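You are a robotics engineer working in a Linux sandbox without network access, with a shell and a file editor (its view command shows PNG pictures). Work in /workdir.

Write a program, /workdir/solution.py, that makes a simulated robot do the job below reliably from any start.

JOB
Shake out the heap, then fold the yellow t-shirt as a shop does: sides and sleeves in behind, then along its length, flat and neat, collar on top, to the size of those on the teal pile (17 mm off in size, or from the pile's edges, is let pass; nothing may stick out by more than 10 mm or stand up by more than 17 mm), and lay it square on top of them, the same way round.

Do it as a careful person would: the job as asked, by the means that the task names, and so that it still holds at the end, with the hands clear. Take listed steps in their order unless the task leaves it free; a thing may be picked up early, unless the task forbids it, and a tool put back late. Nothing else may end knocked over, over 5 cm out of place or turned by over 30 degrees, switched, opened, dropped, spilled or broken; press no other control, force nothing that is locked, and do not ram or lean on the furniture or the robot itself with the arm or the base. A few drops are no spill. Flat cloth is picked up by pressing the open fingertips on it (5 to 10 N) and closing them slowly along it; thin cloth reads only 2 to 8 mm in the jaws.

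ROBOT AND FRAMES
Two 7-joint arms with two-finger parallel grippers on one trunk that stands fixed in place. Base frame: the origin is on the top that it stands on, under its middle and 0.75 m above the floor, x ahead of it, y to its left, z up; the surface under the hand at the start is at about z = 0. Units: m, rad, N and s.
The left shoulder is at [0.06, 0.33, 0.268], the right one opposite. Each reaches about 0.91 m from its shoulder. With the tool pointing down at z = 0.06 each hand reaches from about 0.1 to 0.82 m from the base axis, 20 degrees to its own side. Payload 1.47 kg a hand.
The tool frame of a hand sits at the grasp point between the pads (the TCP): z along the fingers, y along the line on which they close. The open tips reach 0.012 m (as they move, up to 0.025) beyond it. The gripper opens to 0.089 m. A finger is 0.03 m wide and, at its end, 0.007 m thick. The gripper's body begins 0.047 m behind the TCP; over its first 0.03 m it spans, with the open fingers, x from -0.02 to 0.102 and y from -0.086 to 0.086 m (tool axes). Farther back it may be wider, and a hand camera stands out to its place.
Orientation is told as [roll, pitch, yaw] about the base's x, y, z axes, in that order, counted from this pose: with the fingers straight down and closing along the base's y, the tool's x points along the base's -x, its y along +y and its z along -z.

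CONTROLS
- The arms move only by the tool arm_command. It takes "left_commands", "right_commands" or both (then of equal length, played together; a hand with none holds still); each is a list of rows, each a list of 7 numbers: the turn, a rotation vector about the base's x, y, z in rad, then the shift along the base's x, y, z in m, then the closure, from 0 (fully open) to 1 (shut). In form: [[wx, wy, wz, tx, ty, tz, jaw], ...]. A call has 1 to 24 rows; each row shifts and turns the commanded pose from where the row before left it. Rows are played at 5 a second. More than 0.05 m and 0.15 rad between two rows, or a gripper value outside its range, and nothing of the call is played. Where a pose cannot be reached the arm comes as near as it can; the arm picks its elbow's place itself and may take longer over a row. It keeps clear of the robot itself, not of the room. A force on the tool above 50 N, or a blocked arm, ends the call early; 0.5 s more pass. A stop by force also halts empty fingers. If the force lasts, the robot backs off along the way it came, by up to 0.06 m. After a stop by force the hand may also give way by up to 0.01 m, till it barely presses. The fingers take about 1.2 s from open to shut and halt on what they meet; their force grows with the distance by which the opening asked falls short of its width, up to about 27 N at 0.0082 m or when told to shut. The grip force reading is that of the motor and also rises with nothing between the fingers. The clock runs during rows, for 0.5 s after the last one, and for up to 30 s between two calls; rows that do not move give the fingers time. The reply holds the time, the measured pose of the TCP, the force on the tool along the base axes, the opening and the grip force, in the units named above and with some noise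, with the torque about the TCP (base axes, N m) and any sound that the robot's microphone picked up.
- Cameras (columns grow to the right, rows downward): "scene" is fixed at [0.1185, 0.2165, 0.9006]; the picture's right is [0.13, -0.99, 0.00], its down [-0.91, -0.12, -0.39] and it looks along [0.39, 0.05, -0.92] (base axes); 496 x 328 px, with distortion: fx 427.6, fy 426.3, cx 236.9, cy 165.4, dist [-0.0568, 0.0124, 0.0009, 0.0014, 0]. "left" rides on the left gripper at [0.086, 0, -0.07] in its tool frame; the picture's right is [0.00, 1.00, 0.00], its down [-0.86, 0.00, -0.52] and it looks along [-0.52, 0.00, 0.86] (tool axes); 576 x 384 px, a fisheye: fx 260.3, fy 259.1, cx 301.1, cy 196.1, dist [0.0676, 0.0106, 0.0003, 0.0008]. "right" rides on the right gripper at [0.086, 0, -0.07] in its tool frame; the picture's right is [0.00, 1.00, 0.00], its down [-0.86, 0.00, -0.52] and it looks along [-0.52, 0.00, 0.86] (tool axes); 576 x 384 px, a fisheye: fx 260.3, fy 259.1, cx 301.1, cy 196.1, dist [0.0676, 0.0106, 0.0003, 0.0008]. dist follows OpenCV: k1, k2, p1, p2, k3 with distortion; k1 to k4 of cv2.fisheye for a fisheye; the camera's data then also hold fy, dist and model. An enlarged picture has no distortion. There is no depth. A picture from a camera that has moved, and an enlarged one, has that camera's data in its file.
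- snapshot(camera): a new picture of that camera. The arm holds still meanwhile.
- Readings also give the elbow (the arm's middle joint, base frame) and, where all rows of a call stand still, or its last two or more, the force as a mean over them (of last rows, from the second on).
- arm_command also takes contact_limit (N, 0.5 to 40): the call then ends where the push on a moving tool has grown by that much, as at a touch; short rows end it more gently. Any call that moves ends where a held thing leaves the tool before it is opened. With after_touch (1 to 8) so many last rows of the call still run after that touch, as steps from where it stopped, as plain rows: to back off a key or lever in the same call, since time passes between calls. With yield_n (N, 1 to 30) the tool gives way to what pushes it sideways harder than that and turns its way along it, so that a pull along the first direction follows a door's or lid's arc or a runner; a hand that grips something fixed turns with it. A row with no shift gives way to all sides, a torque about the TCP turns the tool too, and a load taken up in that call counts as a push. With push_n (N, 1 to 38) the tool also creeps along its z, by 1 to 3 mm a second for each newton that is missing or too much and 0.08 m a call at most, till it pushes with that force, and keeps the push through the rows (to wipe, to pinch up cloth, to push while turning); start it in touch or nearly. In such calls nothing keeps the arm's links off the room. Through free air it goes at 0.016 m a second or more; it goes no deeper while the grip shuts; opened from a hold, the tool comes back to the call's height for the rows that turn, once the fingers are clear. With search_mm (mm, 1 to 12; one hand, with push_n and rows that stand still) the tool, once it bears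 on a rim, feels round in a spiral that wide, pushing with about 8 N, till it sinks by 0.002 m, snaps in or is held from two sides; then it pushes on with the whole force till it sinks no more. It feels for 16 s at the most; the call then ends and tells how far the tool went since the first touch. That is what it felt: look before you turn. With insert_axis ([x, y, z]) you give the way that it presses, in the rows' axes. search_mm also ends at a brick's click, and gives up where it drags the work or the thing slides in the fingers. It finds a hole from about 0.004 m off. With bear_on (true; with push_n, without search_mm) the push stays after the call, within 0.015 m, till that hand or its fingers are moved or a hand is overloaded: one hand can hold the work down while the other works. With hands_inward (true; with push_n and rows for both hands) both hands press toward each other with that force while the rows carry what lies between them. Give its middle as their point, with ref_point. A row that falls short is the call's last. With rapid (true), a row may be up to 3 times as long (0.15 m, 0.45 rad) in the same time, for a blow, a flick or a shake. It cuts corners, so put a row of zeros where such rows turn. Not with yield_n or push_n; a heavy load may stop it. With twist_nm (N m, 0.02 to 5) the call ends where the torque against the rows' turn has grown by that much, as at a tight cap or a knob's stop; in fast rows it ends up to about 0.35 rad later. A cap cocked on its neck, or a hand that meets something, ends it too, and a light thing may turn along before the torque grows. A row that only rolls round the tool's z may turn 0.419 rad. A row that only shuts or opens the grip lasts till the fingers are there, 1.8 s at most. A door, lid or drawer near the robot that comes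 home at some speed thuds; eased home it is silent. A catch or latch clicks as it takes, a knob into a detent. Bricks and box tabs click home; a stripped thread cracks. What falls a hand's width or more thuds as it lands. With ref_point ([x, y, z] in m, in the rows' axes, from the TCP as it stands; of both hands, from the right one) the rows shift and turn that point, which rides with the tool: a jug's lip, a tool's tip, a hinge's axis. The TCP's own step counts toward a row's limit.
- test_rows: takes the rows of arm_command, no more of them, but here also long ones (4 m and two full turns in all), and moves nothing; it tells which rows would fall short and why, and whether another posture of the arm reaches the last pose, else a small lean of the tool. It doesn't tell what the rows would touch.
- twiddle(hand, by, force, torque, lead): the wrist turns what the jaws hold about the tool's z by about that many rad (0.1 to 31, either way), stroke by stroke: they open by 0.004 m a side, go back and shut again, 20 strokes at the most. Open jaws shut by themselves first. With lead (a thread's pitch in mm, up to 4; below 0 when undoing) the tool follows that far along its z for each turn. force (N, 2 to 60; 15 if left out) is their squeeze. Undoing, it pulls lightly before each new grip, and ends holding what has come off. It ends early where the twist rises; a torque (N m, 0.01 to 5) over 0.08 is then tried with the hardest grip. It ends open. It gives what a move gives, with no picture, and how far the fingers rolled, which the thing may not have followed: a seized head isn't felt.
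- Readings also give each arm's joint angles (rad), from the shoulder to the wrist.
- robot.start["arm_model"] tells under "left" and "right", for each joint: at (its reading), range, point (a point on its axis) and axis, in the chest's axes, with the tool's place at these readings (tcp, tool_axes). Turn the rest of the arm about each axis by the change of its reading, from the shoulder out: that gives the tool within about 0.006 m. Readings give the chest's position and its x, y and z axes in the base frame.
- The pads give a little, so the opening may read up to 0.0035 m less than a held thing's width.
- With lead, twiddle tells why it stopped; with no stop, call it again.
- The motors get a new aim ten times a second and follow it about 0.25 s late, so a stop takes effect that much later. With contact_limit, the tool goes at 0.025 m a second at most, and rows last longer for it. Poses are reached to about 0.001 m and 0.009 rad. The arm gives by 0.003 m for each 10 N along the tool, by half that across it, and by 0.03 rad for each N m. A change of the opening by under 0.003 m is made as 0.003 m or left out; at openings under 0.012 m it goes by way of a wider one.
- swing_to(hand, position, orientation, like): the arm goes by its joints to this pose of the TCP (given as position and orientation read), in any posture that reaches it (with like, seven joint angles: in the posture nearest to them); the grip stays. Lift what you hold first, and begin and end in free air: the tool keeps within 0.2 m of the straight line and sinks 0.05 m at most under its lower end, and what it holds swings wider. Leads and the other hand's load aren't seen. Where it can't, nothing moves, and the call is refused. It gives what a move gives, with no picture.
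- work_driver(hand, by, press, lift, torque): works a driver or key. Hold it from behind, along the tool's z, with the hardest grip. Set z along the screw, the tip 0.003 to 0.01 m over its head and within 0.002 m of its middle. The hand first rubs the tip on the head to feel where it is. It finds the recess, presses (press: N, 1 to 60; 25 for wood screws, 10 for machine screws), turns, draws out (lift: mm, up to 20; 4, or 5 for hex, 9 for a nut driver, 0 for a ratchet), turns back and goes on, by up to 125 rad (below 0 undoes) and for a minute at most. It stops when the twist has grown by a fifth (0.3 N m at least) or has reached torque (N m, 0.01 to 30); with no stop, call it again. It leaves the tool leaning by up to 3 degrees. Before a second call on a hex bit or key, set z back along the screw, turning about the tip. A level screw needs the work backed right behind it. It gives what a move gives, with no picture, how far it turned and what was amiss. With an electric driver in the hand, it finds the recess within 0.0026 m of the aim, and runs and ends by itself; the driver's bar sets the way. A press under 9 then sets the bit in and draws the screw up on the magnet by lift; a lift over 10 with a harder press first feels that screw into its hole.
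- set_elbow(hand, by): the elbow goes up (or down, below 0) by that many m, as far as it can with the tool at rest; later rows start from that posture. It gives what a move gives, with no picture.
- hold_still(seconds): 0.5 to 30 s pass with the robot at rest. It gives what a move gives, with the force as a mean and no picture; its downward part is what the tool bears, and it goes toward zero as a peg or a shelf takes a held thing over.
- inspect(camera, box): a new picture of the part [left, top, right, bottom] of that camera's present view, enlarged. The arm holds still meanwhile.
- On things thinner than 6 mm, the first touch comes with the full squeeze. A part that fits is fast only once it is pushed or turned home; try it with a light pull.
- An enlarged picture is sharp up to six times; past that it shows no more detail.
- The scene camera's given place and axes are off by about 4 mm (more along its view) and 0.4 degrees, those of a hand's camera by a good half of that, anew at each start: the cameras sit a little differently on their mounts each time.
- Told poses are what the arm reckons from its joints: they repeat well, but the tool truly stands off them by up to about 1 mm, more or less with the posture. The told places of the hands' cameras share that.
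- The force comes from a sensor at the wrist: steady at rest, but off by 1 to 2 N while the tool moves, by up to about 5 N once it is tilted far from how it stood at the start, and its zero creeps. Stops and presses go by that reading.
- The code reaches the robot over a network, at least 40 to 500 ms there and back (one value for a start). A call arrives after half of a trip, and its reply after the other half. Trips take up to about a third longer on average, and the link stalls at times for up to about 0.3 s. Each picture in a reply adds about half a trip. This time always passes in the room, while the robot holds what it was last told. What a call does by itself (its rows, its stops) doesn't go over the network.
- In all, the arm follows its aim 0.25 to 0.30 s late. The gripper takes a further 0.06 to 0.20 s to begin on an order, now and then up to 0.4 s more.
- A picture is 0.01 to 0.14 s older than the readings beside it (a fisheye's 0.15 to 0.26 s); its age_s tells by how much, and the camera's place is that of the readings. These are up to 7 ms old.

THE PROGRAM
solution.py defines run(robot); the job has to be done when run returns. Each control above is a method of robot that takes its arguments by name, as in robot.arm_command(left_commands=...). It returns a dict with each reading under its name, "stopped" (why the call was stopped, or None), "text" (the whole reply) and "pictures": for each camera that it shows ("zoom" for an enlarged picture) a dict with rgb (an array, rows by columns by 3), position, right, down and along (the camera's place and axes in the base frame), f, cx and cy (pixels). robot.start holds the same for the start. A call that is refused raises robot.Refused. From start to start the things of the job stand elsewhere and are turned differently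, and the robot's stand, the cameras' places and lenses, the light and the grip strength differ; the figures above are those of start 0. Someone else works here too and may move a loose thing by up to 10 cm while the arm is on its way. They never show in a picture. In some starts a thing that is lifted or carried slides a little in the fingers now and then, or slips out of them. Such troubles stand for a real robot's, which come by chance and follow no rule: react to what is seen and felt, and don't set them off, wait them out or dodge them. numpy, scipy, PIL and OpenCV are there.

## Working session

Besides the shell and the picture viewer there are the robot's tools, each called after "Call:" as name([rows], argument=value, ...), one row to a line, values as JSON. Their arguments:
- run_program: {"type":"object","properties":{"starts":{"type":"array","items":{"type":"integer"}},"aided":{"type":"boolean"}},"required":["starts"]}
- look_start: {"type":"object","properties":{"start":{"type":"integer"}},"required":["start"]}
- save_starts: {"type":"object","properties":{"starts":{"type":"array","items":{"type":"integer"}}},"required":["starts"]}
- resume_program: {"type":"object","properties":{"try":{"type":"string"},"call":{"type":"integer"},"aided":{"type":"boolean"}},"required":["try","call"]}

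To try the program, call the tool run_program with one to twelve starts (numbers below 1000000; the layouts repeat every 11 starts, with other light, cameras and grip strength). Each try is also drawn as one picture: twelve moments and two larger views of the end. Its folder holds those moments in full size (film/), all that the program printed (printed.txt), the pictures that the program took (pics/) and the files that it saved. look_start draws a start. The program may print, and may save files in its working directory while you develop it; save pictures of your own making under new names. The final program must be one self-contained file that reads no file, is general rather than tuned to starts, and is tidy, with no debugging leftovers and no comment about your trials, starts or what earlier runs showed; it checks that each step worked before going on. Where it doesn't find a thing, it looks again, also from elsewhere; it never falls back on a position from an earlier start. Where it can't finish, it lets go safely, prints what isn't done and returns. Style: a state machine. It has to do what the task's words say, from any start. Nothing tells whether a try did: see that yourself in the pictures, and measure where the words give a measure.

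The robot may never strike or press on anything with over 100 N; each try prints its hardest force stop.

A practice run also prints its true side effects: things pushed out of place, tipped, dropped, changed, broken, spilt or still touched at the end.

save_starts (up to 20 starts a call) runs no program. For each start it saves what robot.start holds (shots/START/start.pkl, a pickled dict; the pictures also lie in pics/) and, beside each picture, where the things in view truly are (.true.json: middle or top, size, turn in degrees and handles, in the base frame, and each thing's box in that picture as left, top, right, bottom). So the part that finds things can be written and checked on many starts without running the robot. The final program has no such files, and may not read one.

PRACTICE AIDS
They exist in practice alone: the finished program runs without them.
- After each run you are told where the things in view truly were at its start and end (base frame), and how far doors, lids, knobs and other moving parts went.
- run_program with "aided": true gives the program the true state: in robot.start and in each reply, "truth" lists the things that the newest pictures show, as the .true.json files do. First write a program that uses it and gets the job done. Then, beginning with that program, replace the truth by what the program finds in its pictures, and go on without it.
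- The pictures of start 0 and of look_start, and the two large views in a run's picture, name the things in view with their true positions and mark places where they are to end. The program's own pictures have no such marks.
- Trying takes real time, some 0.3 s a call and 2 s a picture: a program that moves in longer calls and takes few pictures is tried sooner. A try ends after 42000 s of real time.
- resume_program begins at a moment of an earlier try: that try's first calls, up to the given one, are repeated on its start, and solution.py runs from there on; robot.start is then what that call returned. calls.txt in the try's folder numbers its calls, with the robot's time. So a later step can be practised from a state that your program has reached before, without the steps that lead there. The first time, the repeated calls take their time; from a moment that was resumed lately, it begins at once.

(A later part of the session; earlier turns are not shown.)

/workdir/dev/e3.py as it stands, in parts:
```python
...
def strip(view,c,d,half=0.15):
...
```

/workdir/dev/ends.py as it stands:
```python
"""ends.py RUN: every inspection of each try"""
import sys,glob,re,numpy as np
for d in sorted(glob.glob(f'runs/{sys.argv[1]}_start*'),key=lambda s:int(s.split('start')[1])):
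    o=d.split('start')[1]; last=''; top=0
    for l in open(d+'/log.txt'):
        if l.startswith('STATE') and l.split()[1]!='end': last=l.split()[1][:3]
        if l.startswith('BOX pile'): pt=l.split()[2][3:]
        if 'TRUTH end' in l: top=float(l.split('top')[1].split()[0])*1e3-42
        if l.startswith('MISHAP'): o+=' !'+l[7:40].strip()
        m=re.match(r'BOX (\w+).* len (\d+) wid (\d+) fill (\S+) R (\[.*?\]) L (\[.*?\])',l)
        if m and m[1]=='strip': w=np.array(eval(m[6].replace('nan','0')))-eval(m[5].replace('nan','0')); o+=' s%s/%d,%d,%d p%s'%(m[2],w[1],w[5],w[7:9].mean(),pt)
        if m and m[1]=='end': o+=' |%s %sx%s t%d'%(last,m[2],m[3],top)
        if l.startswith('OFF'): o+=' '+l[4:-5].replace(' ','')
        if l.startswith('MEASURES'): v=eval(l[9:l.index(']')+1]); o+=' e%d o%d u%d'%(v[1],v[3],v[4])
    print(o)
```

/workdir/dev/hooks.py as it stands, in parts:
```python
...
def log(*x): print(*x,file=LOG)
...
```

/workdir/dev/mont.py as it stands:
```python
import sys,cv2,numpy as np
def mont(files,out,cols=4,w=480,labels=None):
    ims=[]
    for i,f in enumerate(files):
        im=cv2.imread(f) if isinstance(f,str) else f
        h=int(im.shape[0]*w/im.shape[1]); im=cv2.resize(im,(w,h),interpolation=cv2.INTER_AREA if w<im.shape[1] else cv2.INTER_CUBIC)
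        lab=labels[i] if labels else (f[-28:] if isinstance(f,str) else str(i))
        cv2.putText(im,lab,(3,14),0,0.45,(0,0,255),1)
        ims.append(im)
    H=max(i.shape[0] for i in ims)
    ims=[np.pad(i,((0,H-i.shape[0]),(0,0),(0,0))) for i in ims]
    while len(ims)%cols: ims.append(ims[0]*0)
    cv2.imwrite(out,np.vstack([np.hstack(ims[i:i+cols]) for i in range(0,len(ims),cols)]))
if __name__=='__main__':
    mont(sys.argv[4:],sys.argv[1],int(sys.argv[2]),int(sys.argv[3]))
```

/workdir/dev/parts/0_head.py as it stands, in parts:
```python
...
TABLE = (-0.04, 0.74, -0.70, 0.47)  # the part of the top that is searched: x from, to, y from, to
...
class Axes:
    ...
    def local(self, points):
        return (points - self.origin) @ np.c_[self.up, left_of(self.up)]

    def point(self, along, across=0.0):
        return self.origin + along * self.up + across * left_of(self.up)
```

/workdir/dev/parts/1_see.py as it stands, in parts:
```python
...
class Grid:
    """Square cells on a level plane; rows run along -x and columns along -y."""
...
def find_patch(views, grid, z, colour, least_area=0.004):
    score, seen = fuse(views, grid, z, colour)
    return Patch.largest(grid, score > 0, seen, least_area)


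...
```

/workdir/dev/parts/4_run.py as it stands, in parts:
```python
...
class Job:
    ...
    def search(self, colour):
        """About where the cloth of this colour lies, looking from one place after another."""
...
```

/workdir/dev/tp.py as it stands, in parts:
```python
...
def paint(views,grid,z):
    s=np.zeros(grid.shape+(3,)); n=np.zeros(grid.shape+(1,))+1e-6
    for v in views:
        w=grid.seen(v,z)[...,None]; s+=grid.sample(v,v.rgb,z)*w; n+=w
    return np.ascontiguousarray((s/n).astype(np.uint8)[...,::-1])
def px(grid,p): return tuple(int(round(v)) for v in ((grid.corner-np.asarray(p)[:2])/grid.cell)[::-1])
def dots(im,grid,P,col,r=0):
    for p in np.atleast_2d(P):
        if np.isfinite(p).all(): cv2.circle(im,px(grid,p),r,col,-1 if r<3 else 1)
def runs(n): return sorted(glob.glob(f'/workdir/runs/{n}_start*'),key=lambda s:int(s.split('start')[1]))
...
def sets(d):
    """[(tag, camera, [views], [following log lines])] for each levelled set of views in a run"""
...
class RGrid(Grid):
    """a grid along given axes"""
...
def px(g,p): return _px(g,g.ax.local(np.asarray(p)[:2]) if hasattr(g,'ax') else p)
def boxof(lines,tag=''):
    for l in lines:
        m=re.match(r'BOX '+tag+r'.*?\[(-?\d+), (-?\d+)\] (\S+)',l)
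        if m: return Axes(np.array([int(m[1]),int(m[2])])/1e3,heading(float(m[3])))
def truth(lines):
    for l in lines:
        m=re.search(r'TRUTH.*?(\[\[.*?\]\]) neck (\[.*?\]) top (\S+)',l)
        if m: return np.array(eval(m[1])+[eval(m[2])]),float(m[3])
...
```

Call:
run_program(starts=[100,101,102,103,104,105,106,107,108,109,110,111], aided=true)

```text
start 100: the program ran to its end; ended at 257 s after 170 calls; force stops 0; side effects: none; picture: runs/023_start100/film.png
truly, at the start (base frame, m): yellow t-shirt middle [0.497, 0.276, 0.032], its own corners (two of the hem, then the upper outer ends) [[0.491, 0.355, 0.001], [0.501, 0.283, 0.001], [0.4, 0.224, 0.001], [0.573, 0.333, 0.001]], the middle of its top edge [0.477, 0.192, 0.005], 21% lying open; letter e tile middle [0.575, 0.241, 0.626], turned -90.0 degrees; letter m tile middle [0.575, 0.29, 0.626], turned -90.0 degrees; folded teal t-shirt middle [0.2, 0.133, 0.031], turned -78.0 degrees; letter tray middle [0.625, 0.29, 0.614], turned -90.0 degrees; folded teal t-shirt middle [0.206, 0.139, 0.01], turned -78.0 degrees
truly, at the end (base frame, m): yellow t-shirt middle [0.175, 0.122, 0.057], its own corners (two of the hem, then the upper outer ends) [[0.223, 0.168, 0.048], [0.218, 0.079, 0.046], [0.205, 0.082, 0.051], [0.25, 0.119, 0.05]], the middle of its top edge [0.3, 0.146, 0.043], 29% lying open; folded teal t-shirt middle [0.202, 0.124, 0.031], turned -82.0 degrees; folded teal t-shirt middle [0.207, 0.132, 0.01], turned -81.0 degrees; green tea towel middle [0.338, -0.809, 0.021], its own corners [[0.424, -0.912, 0.007], [0.305, -0.827, 0.001], [0.236, -0.726, 0.035], [0.451, -0.847, 0.018]], 19% lying open; letter e tile middle [0.575, 0.241, 0.626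], turned -90.0 degrees
Not done: its front does not lie on top the right way round

start 101: the program ran to its end; ended at 334 s after 212 calls; force stops 0; side effects: none; picture: runs/023_start101/film.png
truly, at the start (base frame, m): yellow t-shirt middle [0.495, 0.302, 0.032], its own corners (two of the hem, then the upper outer ends) [[0.503, 0.38, 0.001], [0.499, 0.308, 0.001], [0.389, 0.269, 0.001], [0.58, 0.343, 0.001]], the middle of its top edge [0.459, 0.223, 0.005], 21% lying open; folded teal t-shirt middle [0.206, 0.067, 0.031], turned -76.0 degrees; folded teal t-shirt middle [0.212, 0.07, 0.01], turned -76.0 degrees; letter tray middle [0.625, 0.29, 0.614], turned -90.0 degrees
truly, at the end (base frame, m): yellow t-shirt middle [0.176, 0.057, 0.052], its own corners (two of the hem, then the upper outer ends) [[0.224, 0.113, 0.047], [0.234, 0.014, 0.05], [0.209, 0.078, 0.046], [0.239, 0.03, 0.062]], the middle of its top edge [0.306, 0.104, 0.043], 31% lying open; folded teal t-shirt middle [0.206, 0.067, 0.031], turned -76.0 degrees; folded teal t-shirt middle [0.212, 0.07, 0.01], turned -76.0 degrees; green tea towel middle [0.338, -0.809, 0.021], its own corners [[0.424, -0.912, 0.007], [0.305, -0.827, 0.001], [0.236, -0.726, 0.035], [0.451, -0.847, 0.018]], 19% lying open
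Not done: its size is off by 33 mm; it is off the pile's edges by 26 mm; its front does not lie on top the right way round

start 102: the program ran to its end; ended at 458 s after 267 calls; force stops 0; side effects: none; picture: runs/023_start102/film.png
truly, at the start (base frame, m): yellow t-shirt middle [0.467, 0.27, 0.032], its own corners (two of the hem, then the upper outer ends) [[0.433, 0.342, 0.001], [0.468, 0.277, 0.001], [0.393, 0.187, 0.001], [0.518, 0.349, 0.001]], the middle of its top edge [0.477, 0.183, 0.005], 20% lying open; folded teal t-shirt middle [0.21, 0.049, 0.031], turned -60.0 degrees; folded teal t-shirt middle [0.214, 0.046, 0.01], turned -60.0 degrees
truly, at the end (base frame, m): yellow t-shirt middle [0.198, 0.046, 0.053], its own corners (two of the hem, then the upper outer ends) [[0.233, 0.106, 0.045], [0.275, 0.037, 0.046], [0.23, 0.06, 0.046], [0.248, 0.089, 0.054]], the middle of its top edge [0.313, 0.105, 0.043], 32% lying open; folded teal t-shirt middle [0.21, 0.049, 0.031], turned -60.0 degrees; folded teal t-shirt middle [0.214, 0.046, 0.01], turned -60.0 degrees; green tea towel middle [0.338, -0.809, 0.021], its own corners [[0.424, -0.912, 0.007], [0.305, -0.827, 0.001], [0.236, -0.726, 0.035], [0.451, -0.847, 0.018]], 19% lying open
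Not done: its size is off by 30 mm; it is off the pile's edges by 20 mm; its front does not lie on top the right way round

start 103: the program ran to its end; ended at 310 s after 209 calls; force stops 0; side effects: none; picture: runs/023_start103/film.png
truly, at the start (base frame, m): yellow t-shirt middle [0.501, 0.291, 0.032], its own corners (two of the hem, then the upper outer ends) [[0.516, 0.369, 0.001], [0.506, 0.296, 0.001], [0.394, 0.267, 0.001], [0.589, 0.325, 0.001]], the middle of its top edge [0.459, 0.215, 0.005], 21% lying open; letter e tile middle [0.575, 0.388, 0.626], turned -90.0 degrees; folded teal t-shirt middle [0.235, 0.075, 0.031], turned -57.0 degrees; folded teal t-shirt middle [0.238, 0.073, 0.01], turned -57.0 degrees; letter a tile middle [0.575, 0.339, 0.626], turned -90.0 degrees; letter m tile middle [0.575, 0.29, 0.626], turned -90.0 degrees; letter tray middle [0.625, 0.29, 0.614], turned -90.0 degrees
truly, at the end (base frame, m): yellow t-shirt middle [0.235, 0.074, 0.053], its own corners (two of the hem, then the upper outer ends) [[0.303, 0.161, 0.053], [0.372, 0.044, 0.047], [0.269, 0.096, 0.05], [0.278, 0.058, 0.065]], the middle of its top edge [0.327, 0.133, 0.048], 28% lying open; folded teal t-shirt middle [0.235, 0.075, 0.031], turned -57.0 degrees; folded teal t-shirt middle [0.238, 0.073, 0.01], turned -57.0 degrees; green tea towel middle [0.338, -0.809, 0.021], its own corners [[0.424, -0.912, 0.007], [0.305, -0.827, 0.001], [0.236, -0.726, 0.035], [0.451, -0.847, 0.018]], 19% lying open
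Not done: its front does not lie on top the right way round

start 104: the program ran to its end; ended at 323 s after 165 calls; force stops 0; side effects: none; picture: runs/023_start104/film.png
truly, at the start (base frame, m): yellow t-shirt middle [0.502, 0.26, 0.032], its own corners (two of the hem, then the upper outer ends) [[0.527, 0.335, 0.001], [0.507, 0.265, 0.001], [0.392, 0.251, 0.001], [0.593, 0.282, 0.001]], the middle of its top edge [0.449, 0.191, 0.005], 20% lying open; folded teal t-shirt middle [0.228, 0.081, 0.031], turned -90.0 degrees; folded teal t-shirt middle [0.233, 0.08, 0.01], turned -90.0 degrees
truly, at the end (base frame, m): yellow t-shirt middle [0.206, 0.081, 0.056], its own corners (two of the hem, then the upper outer ends) [[0.279, 0.112, 0.045], [0.278, 0.044, 0.047], [0.235, 0.051, 0.056], [0.264, 0.045, 0.067]], the middle of its top edge [0.326, 0.078, 0.043], 27% lying open; folded teal t-shirt middle [0.228, 0.081, 0.031], turned -90.0 degrees; folded teal t-shirt middle [0.233, 0.08, 0.01], turned -90.0 degrees; green tea towel middle [0.338, -0.809, 0.021], its own corners [[0.424, -0.912, 0.007], [0.305, -0.827, 0.001], [0.236, -0.726, 0.035], [0.451, -0.847, 0.018]], 19% lying open
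Not done: its size is off by 24 mm

start 105: the program ran to its end; ended at 257 s after 175 calls; force stops 0; side effects: none; picture: runs/023_start105/film.png
truly, at the start (base frame, m): yellow t-shirt middle [0.441, 0.341, 0.032], its own corners (two of the hem, then the upper outer ends) [[0.449, 0.42, 0.001], [0.445, 0.347, 0.001], [0.335, 0.308, 0.001], [0.525, 0.383, 0.001]], the middle of its top edge [0.405, 0.262, 0.005], 21% lying open; cookie stamp block middle [0.575, 0.07, 0.632], turned -90.0 degrees; folded teal t-shirt middle [0.199, 0.102, 0.031], turned -101.0 degrees; folded teal t-shirt middle [0.203, 0.093, 0.01], turned -101.0 degrees
truly, at the end (base frame, m): yellow t-shirt middle [0.185, 0.105, 0.057], its own corners (two of the hem, then the upper outer ends) [[0.289, 0.114, 0.048], [0.226, 0.06, 0.051], [0.225, 0.094, 0.047], [0.207, 0.054, 0.075]], the middle of its top edge [0.303, 0.097, 0.043], 27% lying open; folded teal t-shirt middle [0.199, 0.102, 0.031], turned -101.0 degrees; folded teal t-shirt middle [0.203, 0.093, 0.01], turned -101.0 degrees; green tea towel middle [0.289, -0.759, 0.021], its own corners [[0.374, -0.862, 0.007], [0.255, -0.777, 0.001], [0.187, -0.676, 0.035], [0.402, -0.797, 0.018]], 19% lying open
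Not done: a part stands up by 19 mm; its front does not lie on top the right way round

start 106: the program ran to its end; ended at 410 s after 261 calls; force stops 0; side effects: none; picture: runs/023_start106/film.png
truly, at the start (base frame, m): yellow t-shirt middle [0.52, 0.322, 0.032], its own corners (two of the hem, then the upper outer ends) [[0.505, 0.4, 0.001], [0.522, 0.329, 0.001], [0.428, 0.261, 0.001], [0.589, 0.387, 0.001]], the middle of its top edge [0.508, 0.236, 0.005], 20% lying open; folded teal t-shirt middle [0.214, 0.094, 0.031], turned -76.0 degrees; letter v tile middle [0.575, 0.192, 0.626], turned -90.0 degrees; folded teal t-shirt middle [0.219, 0.098, 0.01], turned -76.0 degrees; letter tray middle [0.625, 0.29, 0.614], turned -90.0 degrees
truly, at the end (base frame, m): yellow t-shirt middle [0.191, 0.091, 0.053], its own corners (two of the hem, then the upper outer ends) [[0.256, 0.16, 0.046], [0.259, 0.051, 0.045], [0.232, 0.104, 0.046], [0.258, 0.078, 0.054]], the middle of its top edge [0.314, 0.142, 0.043], 32% lying open; folded teal t-shirt middle [0.214, 0.094, 0.031], turned -76.0 degrees; folded teal t-shirt middle [0.219, 0.098, 0.01], turned -76.0 degrees; letter v tile middle [0.575, 0.192, 0.626], turned -90.0 degrees; green tea towel middle [0.338, -0.809, 0.021], its own corners [[0.424, -0.912, 0.007], [0.305, -0.827, 0.001], [0.236, -0.726, 0.035], [0.451, -0.847, 0.018]], 19% lying open
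Not done: its size is off by 29 mm; its front does not lie on top the right way round

start 107: the program ran to its end; ended at 462 s after 259 calls; force stops 0; side effects: none; picture: runs/023_start107/film.png
truly, at the start (base frame, m): yellow t-shirt middle [0.46, 0.289, 0.032], its own corners (two of the hem, then the upper outer ends) [[0.453, 0.368, 0.001], [0.464, 0.296, 0.001], [0.363, 0.237, 0.001], [0.536, 0.346, 0.001]], the middle of its top edge [0.44, 0.205, 0.005], 21% lying open; folded teal t-shirt middle [0.2, 0.062, 0.031], turned -76.0 degrees; folded teal t-shirt middle [0.206, 0.066, 0.01], turned -76.0 degrees
truly, at the end (base frame, m): yellow t-shirt middle [0.178, 0.058, 0.054], its own corners (two of the hem, then the upper outer ends) [[0.237, 0.109, 0.043], [0.24, 0.029, 0.043], [0.207, 0.082, 0.056], [0.233, 0.045, 0.061]], the middle of its top edge [0.296, 0.09, 0.043], 30% lying open; folded teal t-shirt middle [0.2, 0.062, 0.031], turned -76.0 degrees; folded teal t-shirt middle [0.206, 0.066, 0.01], turned -76.0 degrees; green tea towel middle [0.338, -0.809, 0.021], its own corners [[0.424, -0.912, 0.007], [0.305, -0.827, 0.001], [0.236, -0.726, 0.035], [0.451, -0.847, 0.018]], 19% lying open
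The shirt lies folded on the pile.

start 108: the program ran to its end; ended at 352 s after 202 calls; force stops 0; side effects: none; picture: runs/023_start108/film.png
truly, at the start (base frame, m): yellow t-shirt middle [0.498, 0.285, 0.032], its own corners (two of the hem, then the upper outer ends) [[0.499, 0.364, 0.001], [0.502, 0.291, 0.001], [0.396, 0.242, 0.001], [0.578, 0.334, 0.001]], the middle of its top edge [0.47, 0.202, 0.005], 20% lying open; folded teal t-shirt middle [0.229, 0.044, 0.031], turned -79.0 degrees; folded teal t-shirt middle [0.235, 0.049, 0.01], turned -79.0 degrees
truly, at the end (base frame, m): yellow t-shirt middle [0.215, 0.039, 0.055], its own corners (two of the hem, then the upper outer ends) [[0.27, 0.096, 0.049], [0.307, 0.018, 0.049], [0.251, 0.063, 0.056], [0.277, 0.008, 0.065]], the middle of its top edge [0.328, 0.066, 0.043], 28% lying open; folded teal t-shirt middle [0.229, 0.044, 0.031], turned -79.0 degrees; folded teal t-shirt middle [0.235, 0.049, 0.01], turned -79.0 degrees; green tea towel middle [0.339, -0.809, 0.021], its own corners [[0.424, -0.912, 0.007], [0.305, -0.827, 0.001], [0.237, -0.726, 0.035], [0.452, -0.847, 0.018]], 19% lying open
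Not done: its front does not lie on top the right way round

start 109: the program ran to its end; ended at 473 s after 240 calls; force stops 0; side effects: none; picture: runs/023_start109/film.png
truly, at the start (base frame, m): yellow t-shirt middle [0.51, 0.271, 0.032], its own corners (two of the hem, then the upper outer ends) [[0.51, 0.35, 0.001], [0.514, 0.277, 0.001], [0.409, 0.226, 0.001], [0.59, 0.322, 0.001]], the middle of its top edge [0.483, 0.188, 0.005], 21% lying open; folded teal t-shirt middle [0.258, 0.041, 0.031], turned -121.0 degrees; letter v tile middle [0.575, 0.192, 0.626], turned -90.0 degrees; letter e tile middle [0.575, 0.388, 0.626], turned -90.0 degrees; cookie stamp block middle [0.625, 0.02, 0.632], turned -90.0 degrees; folded teal t-shirt middle [0.258, 0.042, 0.01], turned -121.0 degrees; letter e tile middle [0.575, 0.241, 0.626], turned -90.0 degrees; letter a tile middle [0.575, 0.339, 0.626], turned -90.0 degrees; letter k tile middle [0.625, 0.388, 0.626], turned 90.0 degrees; letter m tile middle [0.575, 0.29, 0.626], turned -90.0 degrees; letter o tile middle [0.625, 0.339, 0.626], turned -90.0 degrees; letter tray middle [0.625, 0.29, 0.614], turned -90.0 degrees
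truly, at the end (base frame, m): yellow t-shirt middle [0.343, -0.01, 0.047], its own corners (two of the hem, then the upper outer ends) [[0.41, -0.025, 0.012], [0.325, -0.067, 0.037], [0.367, -0.014, 0.042], [0.368, -0.044, 0.036]], the middle of its top edge [0.349, -0.055, 0.004], 23% lying open; folded teal t-shirt middle [0.258, 0.041, 0.031], turned -121.0 degrees; folded teal t-shirt middle [0.258, 0.042, 0.01], turned -121.0 degrees; letter v tile middle [0.575, 0.192, 0.626], turned -90.0 degrees; letter e tile middle [0.575, 0.241, 0.626], turned -90.0 degrees; green tea towel middle [0.339, -0.809, 0.021], its own corners [[0.424, -0.912, 0.007], [0.305, -0.827, 0.001], [0.237, -0.726, 0.035], [0.452, -0.847, 0.018]], 19% lying open
Not done: its size is off by 51 mm; it is off the pile's edges by 99 mm; its front does not lie on top the right way round

start 110: the program ran to its end; ended at 313 s after 211 calls; force stops 0; side effects: none; picture: runs/023_start110/film.png
truly, at the start (base frame, m): yellow t-shirt middle [0.442, 0.291, 0.032], its own corners (two of the hem, then the upper outer ends) [[0.461, 0.368, 0.001], [0.447, 0.297, 0.001], [0.333, 0.273, 0.001], [0.532, 0.321, 0.001]], the middle of its top edge [0.396, 0.218, 0.005], 21% lying open; folded teal t-shirt middle [0.214, 0.06, 0.031], turned -91.0 degrees; folded teal t-shirt middle [0.218, 0.058, 0.01], turned -91.0 degrees
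truly, at the end (base frame, m): yellow t-shirt middle [0.203, 0.059, 0.056], its own corners (two of the hem, then the upper outer ends) [[0.289, 0.108, 0.043], [0.243, 0.011, 0.043], [0.242, 0.031, 0.043], [0.254, 0.041, 0.063]], the middle of its top edge [0.325, 0.058, 0.043], 29% lying open; folded teal t-shirt middle [0.214, 0.06, 0.031], turned -91.0 degrees; folded teal t-shirt middle [0.218, 0.058, 0.01], turned -91.0 degrees; green tea towel middle [0.338, -0.809, 0.021], its own corners [[0.424, -0.912, 0.007], [0.305, -0.827, 0.001], [0.236, -0.726, 0.035], [0.451, -0.847, 0.018]], 19% lying open
Not done: its front does not lie on top the right way round

start 111: the program ran to its end; ended at 471 s after 256 calls; force stops 0; side effects: none; picture: runs/023_start111/film.png
truly, at the start (base frame, m): yellow t-shirt middle [0.497, 0.276, 0.032], its own corners (two of the hem, then the upper outer ends) [[0.49, 0.355, 0.001], [0.501, 0.283, 0.001], [0.4, 0.224, 0.001], [0.573, 0.334, 0.001]], the middle of its top edge [0.477, 0.192, 0.005], 21% lying open; folded teal t-shirt middle [0.2, 0.134, 0.031], turned -78.0 degrees; folded teal t-shirt middle [0.206, 0.139, 0.01], turned -78.0 degrees
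truly, at the end (base frame, m): yellow t-shirt middle [0.181, 0.13, 0.053], its own corners (two of the hem, then the upper outer ends) [[0.236, 0.176, 0.044], [0.276, 0.087, 0.046], [0.221, 0.143, 0.047], [0.249, 0.121, 0.059]], the middle of its top edge [0.303, 0.163, 0.043], 30% lying open; folded teal t-shirt middle [0.202, 0.124, 0.031], turned -81.0 degrees; folded teal t-shirt middle [0.207, 0.132, 0.01], turned -81.0 degrees; green tea towel middle [0.339, -0.809, 0.021], its own corners [[0.424, -0.912, 0.007], [0.305, -0.827, 0.001], [0.237, -0.726, 0.035], [0.452, -0.847, 0.018]], 19% lying open
Not done: its size is off by 18 mm; its front does not lie on top the right way round
```

```bash
cd /workdir; python3 dev/ends.py 023; K=1 python3 dev/sv.py 023 end h; cp view/a.png view/b.png; K=last python3 dev/sv.py 023 end h
```

```text
100 s440/176,172,169 p432 |len 238x193 t48 [-6,-4]1.3 e12 o8 u15 |pat 239x196 t41 [-7,-4]1.7 e13 o6 u14
101 s437/174,171,171 p410 |len 255x196 t42 [-9,0]3.1 e19 o5 u12 |pat 259x199 t33 [-10,0]2.8 e26 o4 u12 |nud 260x191 t33 [-9,-1]2.1 e26 o4 u12 |pat 260x192 t31 [-9,-1]1.6 e26 o4 u9
102 s443/166,174,175 p404 |len 246x218 t40 [3,3]2.1 e21 o13 u9 |nud 247x198 t41 [4,1]1.2 e15 o7 u10 |pat 254x212 t34 [3,2]1.4 e18 o11 u9 |nud 256x195 t34 [3,2]1.4 e19 o5 u9 |pat 255x204 t33 [3,2]1.4 e18 o6 u10 |pat 256x204 t29 [3,3]1.5 e20 o6 u5
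103 s440/173,175,172 p410 |len 227x202 t42 [10,-4]-4.3 e15 o3 u17 |nud 226x186 t42 [10,-3]-2.5 e13 o3 u17 |pat 229x195 t36 [8,-3]-2.5 e12 o4 u13 |pat 229x196 t34 [8,-3]-2.4 e12 o4 u11
104 s443/158,164,163 p417 |len 239x183 t45 [-7,2]5.4 e9 o7 u10 |pat 247x186 t38 [-7,1]4.2 e15 o6 u11
105 s443/153,170,171 p386 |len 228x184 t52 [0,2]1.7 e3 o5 u22 |pat 235x187 t44 [-1,4]2.1 e7 o6 u19
106 s434/178,185,186 p418 |len 251x213 t47 [-2,5]1.9 e19 o11 u17 |nud 254x193 t46 [-1,5]1.2 e14 o7 u17 |pat 255x207 t33 [-1,3]1.1 e15 o9 u9 |nud 255x195 t38 [-1,2]0.2 e15 o6 u11 |pat 257x205 t31 [-1,2]0.9 e15 o5 u7 |pat 256x204 t30 [-1,2]1.0 e15 o5 u6
107 s436/184,184,186 p418 |len 236x206 t42 [-1,2]1.5 e12 o5 u14 |nud 238x193 t42 [0,2]1.4 e5 o3 u14 |pat 243x202 t36 [-5,0]2.3 e11 o3 u13 |nud 245x196 t36 [-4,1]2.3 e11 o7 u12 |pat 245x197 t34 [-4,1]3.1 e11 o3 u12 |pat 245x197 t33 [-4,1]2.7 e11 o3 u9
108 s441/169,172,171 p431 |len 233x202 t45 [3,1]0.8 e8 o11 u10 |nud 232x184 t45 [2,2]1.9 e6 o6 u9 |pat 238x193 t34 [1,1]-0.3 e7 o6 u6 |pat 238x192 t33 [1,0]-0.1 e7 o5 u6
109 s437/188,184,180 p412 |len 232x218 t40 [3,0]1.3 e17 o10 u10 |nud 202x193 t56 [38,8]-10.8 e38 o6 u18 |pat 211x206 t41 [35,8]-13.5 e34 o9 u13 |nud 171x199 t41 [86,4]-16.8 e98 o14 u10 |pat 173x198 t37 [87,3]-21.2 e99 o8 u9 |pat 176x199 t34 [89,3]-21.7 e99 o9 u7
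110 s437/169,176,174 p402 |len 233x205 t46 [9,0]2.7 e10 o10 u14 |nud 233x184 t49 [6,-3]0.2 e10 o8 u18 |pat 240x192 t38 [6,-2]0.1 e13 o4 u13 |pat 239x192 t36 [5,-3]0.0 e12 o4 u10
111 s438/177,170,169 p414 |len 238x206 t43 [2,-1]-1.1 e11 o11 u12 |nud 236x190 t43 [1,0]0.1 e5 o3 u12 |pat 245x201 t39 [-1,-2]-1.7 e9 o7 u8 |nud 244x188 t39 [-1,0]1.0 e9 o3 u11 |pat 245x195 t38 [-2,-1]-0.1 e10 o5 u8 |pat 247x195 t31 [-3,-1]0.1 e12 o5 u8
```

View /workdir/view/b.png

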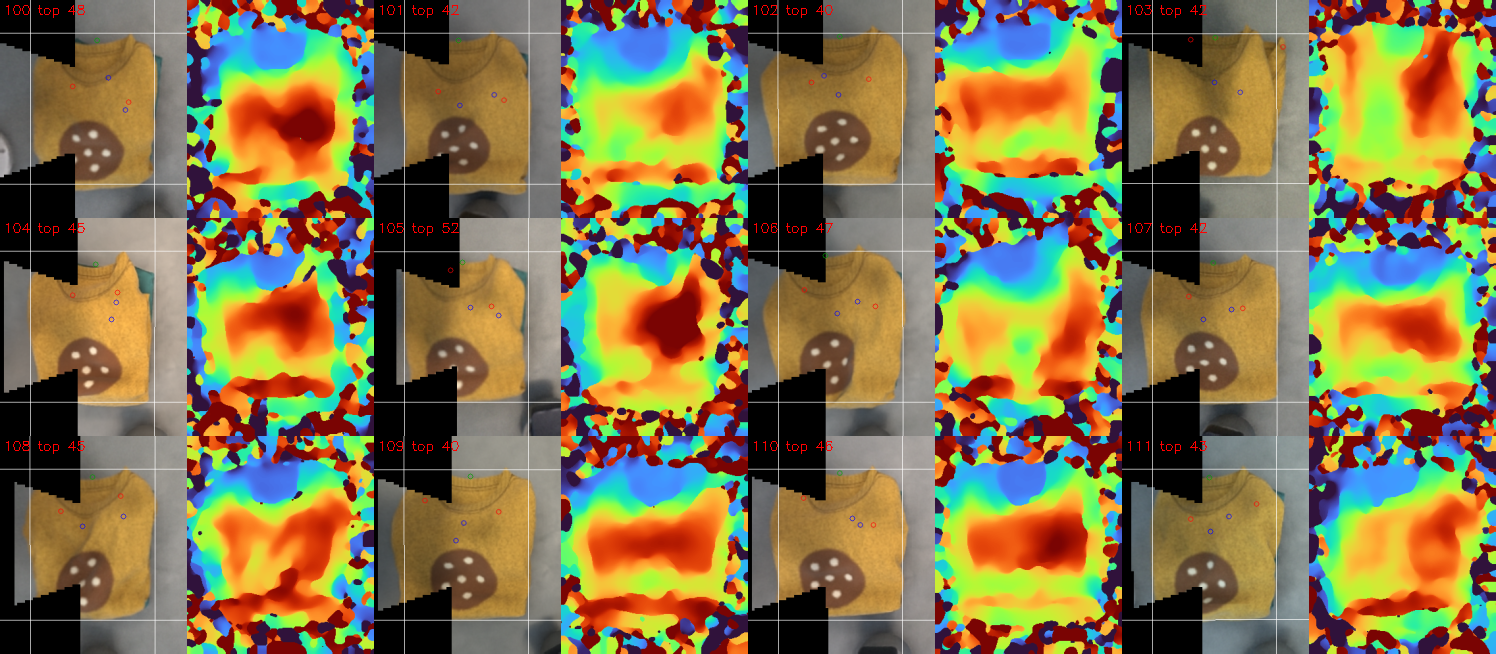

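View /workdir/view/a.png

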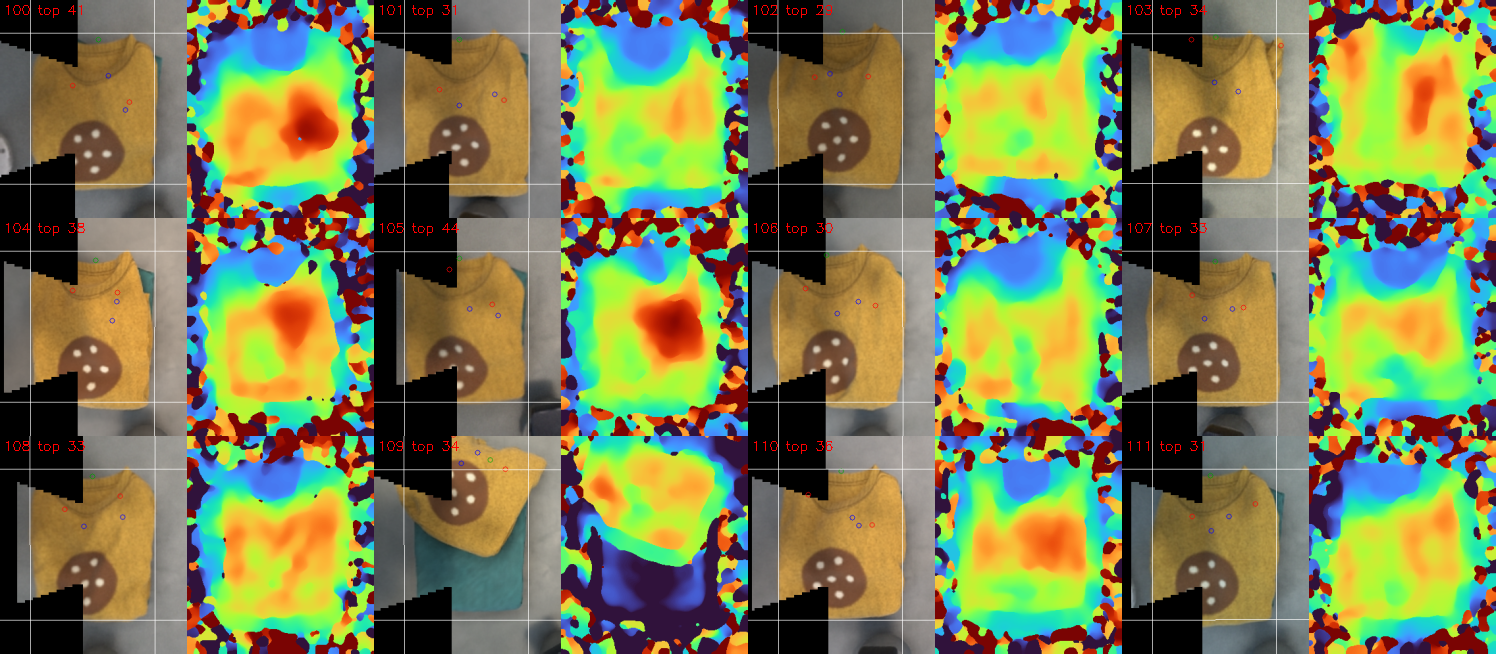

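```bash
cd /workdir; cat > dev/ev.py <<'E'
"""ev.py RUN K starts: the four edge views of an inspection with the fused outline"""
from tp import *
run,K=sys.argv[1:3]; ims=[]; lab=[]
for n in sys.argv[3:]:
    S=sets(f'runs/{run}_start{n}'); ks=[k for k,s in enumerate(S) if s[0]=='end']; k=ks[int(K)]; t,c,V,L=S[k]
    ax=[boxof(s[3]) for s in S[:k] if s[0].startswith('pile') and boxof(s[3])][-1]; g=RGrid(ax,0.17,0.14,0.001)
    P=find_patch(V,Grid(*TABLE),0.044,yellowness)
    for v in V:
        im=paint([v],g,0.044); dots(im,g,P.outline,(0,0,255)); dots(im,g,v.position[:2],(255,0,0),5)
        for s in(-1,1):
            cv2.line(im,px(g,ax.point(-.3,s*.0945)),px(g,ax.point(.3,s*.0945)),(255,255,255),1); cv2.line(im,px(g,ax.point(s*.1145,-.3)),px(g,ax.point(s*.1145,.3)),(255,255,255),1)
        ims.append(im); lab.append(n+' %.0f'%(v.position[2]*1e3))
mont(ims,'view/a.png',4,340,lab)
E
python3 dev/ev.py 023 -1 101 108
```

```text
(no output)
```

View /workdir/view/a.png

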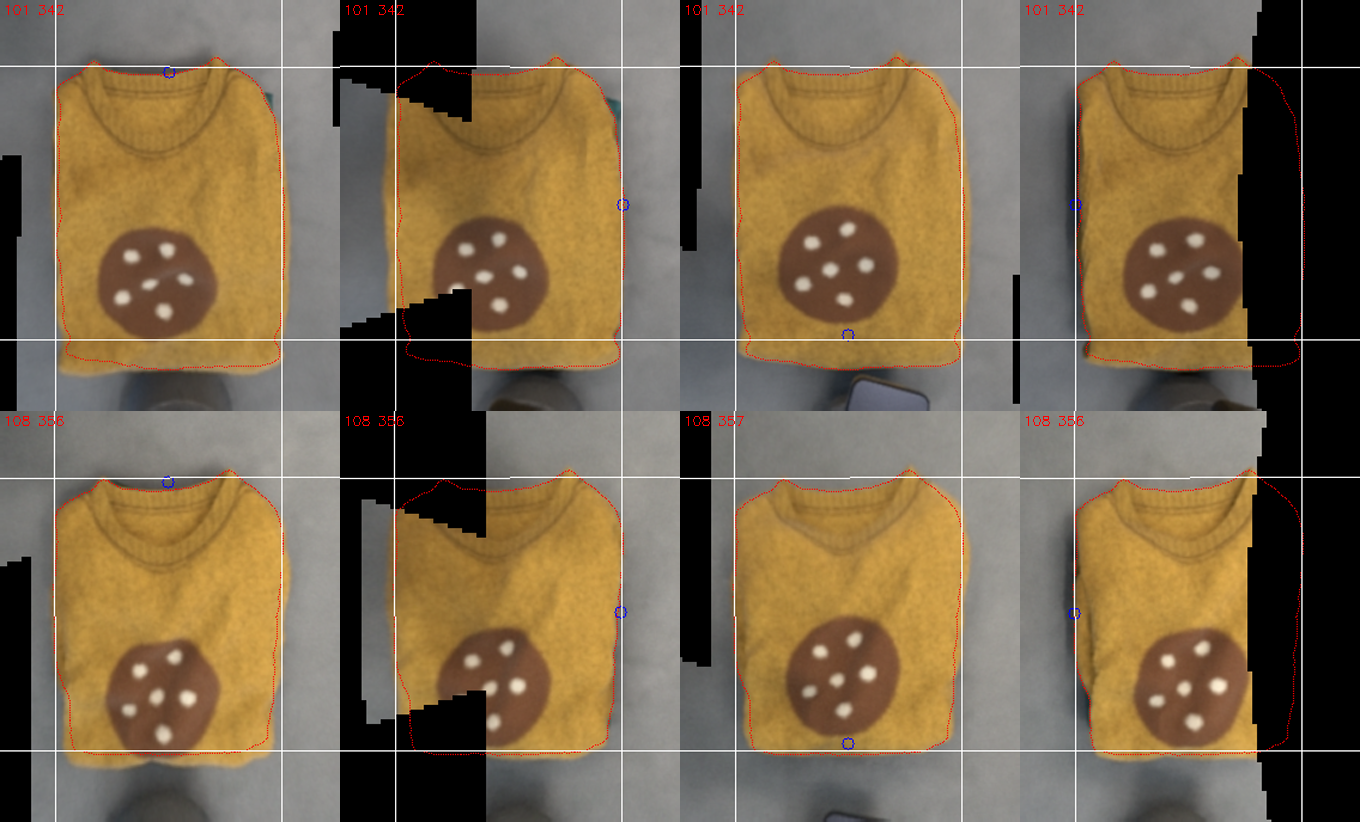

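```bash
cd /workdir; cat > dev/hem.py <<'E'
"""hem.py RUN: hem, neck and ends along the pile at the first inspection; strip truth before"""
from tp import *
for run in sys.argv[1:]:
  for d in runs(run):
    S=sets(d); ks=[k for k,s in enumerate(S) if s[0]=='end']
    if not ks: continue
    k=ks[0]; t,c,V,L=S[k]; ax=[boxof(s[3]) for s in S[:k] if s[0].startswith('pile') and boxof(s[3])][-1]
    T=eval(open(d+'/log.txt').readline().split(' ',2)[2]); q=ax.local(truth(L)[0][:,:2])*1e3
    o=ax.local(find_patch(V,Grid(*TABLE),0.044 if len(V)==4 else 0.058,yellowness).outline)*1e3
    sl=[s for s in S[:k] if s[0]=='length'][-1][3]; sx=boxof(sl,'strip'); sq=sx.local(truth(sl)[0][:,:2])*1e3; ln=int(re.search(r'BOX strip.*len (\d+)',''.join(sl))[1])
    cut=ln/2-(223-T['short']*1e3); gaps=[re.findall(r' g(0\.\d+)',l) for l in open(d+'/log.txt') if '] length arm_command' in l]; gp=[g for g in gaps if max(map(float,g))<.02]
    print(run,d[-3:],'hemlen',np.round(cut-sq[:2,0]).astype(int),'necklen %.0f'%(sq[4,0]-cut),'| hem',np.round(q[:2,0]).astype(int),np.round(q[:2,1]).astype(int),'neck %.0f fold %.0f tip %.0f W %.0f'%(q[4,0],o[:,0].min(),o[:,0].max(),np.ptp(o[:,1])),'sp',T['splay4'],T.get('wider4',''),'g',[round(float(x)*1e3,1) for x in gp[0]+gp[-1]])
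E
python3 dev/hem.py 022 023
```

```text
022 100 hemlen [198 195] necklen 216 | hem [33 33] [ 59 -57] neck 91 fold -130 tip 99 W 232 sp 0.16  g [7.7, 5.6, 7.3, 5.6]
022 101 hemlen [190 192] necklen 219 | hem [43 40] [ 54 -51] neck 104 fold -117 tip 114 W 224 sp 0.16  g [8.1, 8.1, 7.6, 5.3]
022 102 hemlen [190 197] necklen 214 | hem [25 70] [ 30 -53] neck 104 fold -114 tip 112 W 231 sp 0.16  g [6.4, 8.8, 6.4, 6.8]
022 103 hemlen [197 192] necklen 221 | hem [59 44] [ 49 -67] neck 101 fold -116 tip 110 W 215 sp 0.16  g [7.3, 8.7, 6.7, 5.9]
022 104 hemlen [193 191] necklen 218 | hem [50 53] [ 53 -56] neck 92 fold -127 tip 98 W 213 sp 0.16  g [7.2, 6.8, 6.8, 6.4]
022 105 hemlen [195 192] necklen 221 | hem [50 19] [ 57 -82] neck 107 fold -124 tip 116 W 228 sp 0.16  g [7.6, 8.8, 7.2, 6.8]
022 106 hemlen [196 196] necklen 215 | hem [37 40] [ 47 -58] neck 99 fold -117 tip 108 W 230 sp 0.16  g [7.6, 6.8, 6.8, 6.5]
022 107 hemlen [196 198] necklen 217 | hem [56 36] [ 42 -66] neck 99 fold -116 tip 108 W 211 sp 0.16  g [6.5, 6.5, 6.5, 5.9]
022 108 hemlen [192 188] necklen 222 | hem [92 30] [ 84 -70] neck 105 fold -122 tip 111 W 233 sp 0.16  g [5.6, 6.8, 5.6, 6.4]
022 109 hemlen [194 200] necklen 217 | hem [41 28] [ 47 -45] neck 106 fold -125 tip 113 W 219 sp 0.4  g [6.8, 7.3, 6.5, 6.8]
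022 110 hemlen [191 194] necklen 221 | hem [23  9] [ 29 -54] neck 95 fold -123 tip 102 W 208 sp 0.4  g [6.7, 7.2, 6.1, 6.4]
022 111 hemlen [202 194] necklen 214 | hem [29 19] [ 62 -89] neck 95 fold -121 tip 107 W 230 sp 0.16  g [7.9, 6.1, 7.6, 4.7]
023 100 hemlen [195 203] necklen 213 | hem [34 10] [ 30 -55] neck 104 fold -125 tip 114 W 194 sp 0.6 0.005 g [6.6, 8.0, 6.3, 7.7]
023 101 hemlen [204 198] necklen 213 | hem [26 13] [ 43 -57] neck 104 fold -133 tip 119 W 201 sp 0.6 0.005 g [7.6, 6.4, 6.4, 5.9]
023 102 hemlen [180 197] necklen 211 | hem [40 45] [ 44 -43] neck 110 fold -120 tip 128 W 218 sp 0.3 0.005 g [7.6, 7.6, 7.2, 6.0]
023 103 hemlen [202 203] necklen 212 | hem [105  94] [  36 -104] neck 108 fold -103 tip 126 W 204 sp 0.3 0.005 g [6.4, 5.9, 6.4, 4.8]
023 104 hemlen [195 202] necklen 206 | hem [48 52] [ 30 -38] neck 95 fold -121 tip 114 W 189 sp 0.6 0.005 g [6.0, 7.6, 5.6, 7.2]
023 105 hemlen [204 175] necklen 213 | hem [86 31] [ 24 -38] neck 98 fold -113 tip 112 W 185 sp 0.6 0.005 g [7.6, 6.8, 7.2, 6.4]
023 106 hemlen [198 201] necklen 213 | hem [56 31] [ 55 -53] neck 108 fold -127 tip 126 W 213 sp 0.3 -0.008 g [6.5, 7.2, 5.9, 6.8]
023 107 hemlen [203 200] necklen 211 | hem [46 28] [ 39 -43] neck 97 fold -119 tip 116 W 207 sp 0.45 0.005 g [7.2, 7.6, 6.8, 6.8]
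023 108 hemlen [188 204] necklen 213 | hem [51 74] [ 48 -43] neck 103 fold -114 tip 120 W 201 sp 0.3 -0.008 g [6.4, 6.8, 6.4, 6.4]
023 109 hemlen [206 196] necklen 214 | hem [67 50] [ 63 -49] neck 104 fold -113 tip 118 W 217 sp 0.3 0.005 g [6.5, 7.3, 6.0, 6.8]
023 110 hemlen [199 198] necklen 217 | hem [71 30] [ 56 -50] neck 109 fold -108 tip 123 W 205 sp 0.3 0.011 g [7.2, 7.2, 6.7, 6.7]
023 111 hemlen [200 197] necklen 211 | hem [39 62] [ 36 -64] neck 102 fold -117 tip 120 W 206 sp 0.45 0.005 g [7.2, 6.1, 6.8, 5.8]
```

```bash
cd /workdir
grep -n "BOX pile" runs/023_start100/log.txt | cut -c1-70; grep "] shake arm_command" runs/023_start100/log.txt | cut -c1-170 | sed -n '4,12p'; ls runs/023_start100/film | head -14 | tr '\n' ' '
```

```text
31:BOX pile 0.0424 [197, 131] 0.226 len 227 wid 189 fill 0.91 R [-78, 
130:BOX pile 0.0432 [196, 131] 0.225 len 227 wid 188 fill 0.91 R [-77,
[ 158s t=47.9 #38] shake arm_command 2 l [0.563, 0.348, 0.215] f[-0.1, -0.1, 0.0] g0.0889 r [0.46, -0.42, 0.195] f[0.1, -0.2, -0.4] g0.0889 q [1.82, -0.47, -1.78, 1.92, -
[ 175s t=53.2 #41] shake arm_command 12 l [0.58, 0.342, 0.136] f[0.0, -0.3, 0.0] g0.0416 r [0.398, 0.217, 0.133] f[-0.1, 0.1, -0.1] g0.0504 q [2.43, -0.36, -2.4, 1.97, -0
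[ 299s t=56.6 #44] shake arm_command 12 l [0.581, 0.342, 0.028] f[-1.4, 0.8, 6.7] g0.0046 r [0.4, 0.218, 0.03] f[1.0, 0.6, 5.4] g0.0056 q [2.54, -0.57, -2.53, 2.01, -0.5,
[ 607s t=61.5 #45] shake arm_command 17 l [0.363, 0.122, 0.414] f[0.0, -0.3, -0.3] g0.0035 r [0.363, -0.06, 0.414] f[0.0, 0.0, -0.4] g0.0032 q [2.48, 0.97, -2.42, 2.04, 0
[ 970s t=67.9 #46] shake arm_command 5 l [0.362, 0.254, 0.414] f[0.3, -3.4, -0.1] g0.0035 r [0.362, -0.193, 0.414] f[-0.4, 2.7, -0.6] g0.0032 q [2.47, 0.95, -2.66, 2.2, 0
[1093s t=70.2 #47] shake arm_command 8 l [0.324, -0.055, 0.435] f[0.3, -1.1, -0.3] g0.0035 r [0.325, -0.486, 0.435] f[0.1, 1.5, -0.6] g0.0032 q [2.29, 0.86, -2.06, 1.52, 
[1207s t=72.4 #48] shake arm_command 4 l [0.295, -0.054, 0.435] f[0.2, -1.5, -0.2] g0.0035 r [0.296, -0.486, 0.434] f[0.0, 0.8, -0.3] g0.0032 q [2.38, 0.89, -2.12, 1.56, 
[1383s t=76.2 #49] shake arm_command 15 l [0.612, -0.054, 0.036] f[-0.1, -1.2, 0.5] g0.0035 r [0.61, -0.487, 0.035] f[-0.2, 0.8, -0.6] g0.0032 q [1.48, 1.31, -1.24, 1.5, 
[1465s t=78.2 #50] shake arm_command 7 l [0.596, -0.054, 0.093] f[-0.3, -0.6, 0.2] g0.0245 r [0.59, -0.487, 0.091] f[-0.4, -0.1, -0.4] g0.0252 q [1.56, 1.23, -1.33, 1.57,
00_0s.png 01_17s.png 02_34s.png 03_53s.png 04_76s.png 05_95s.png 06_111s.png 07_132s.png 08_160s.png 09_191s.png 10_226s.png 11_257s.png 
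```

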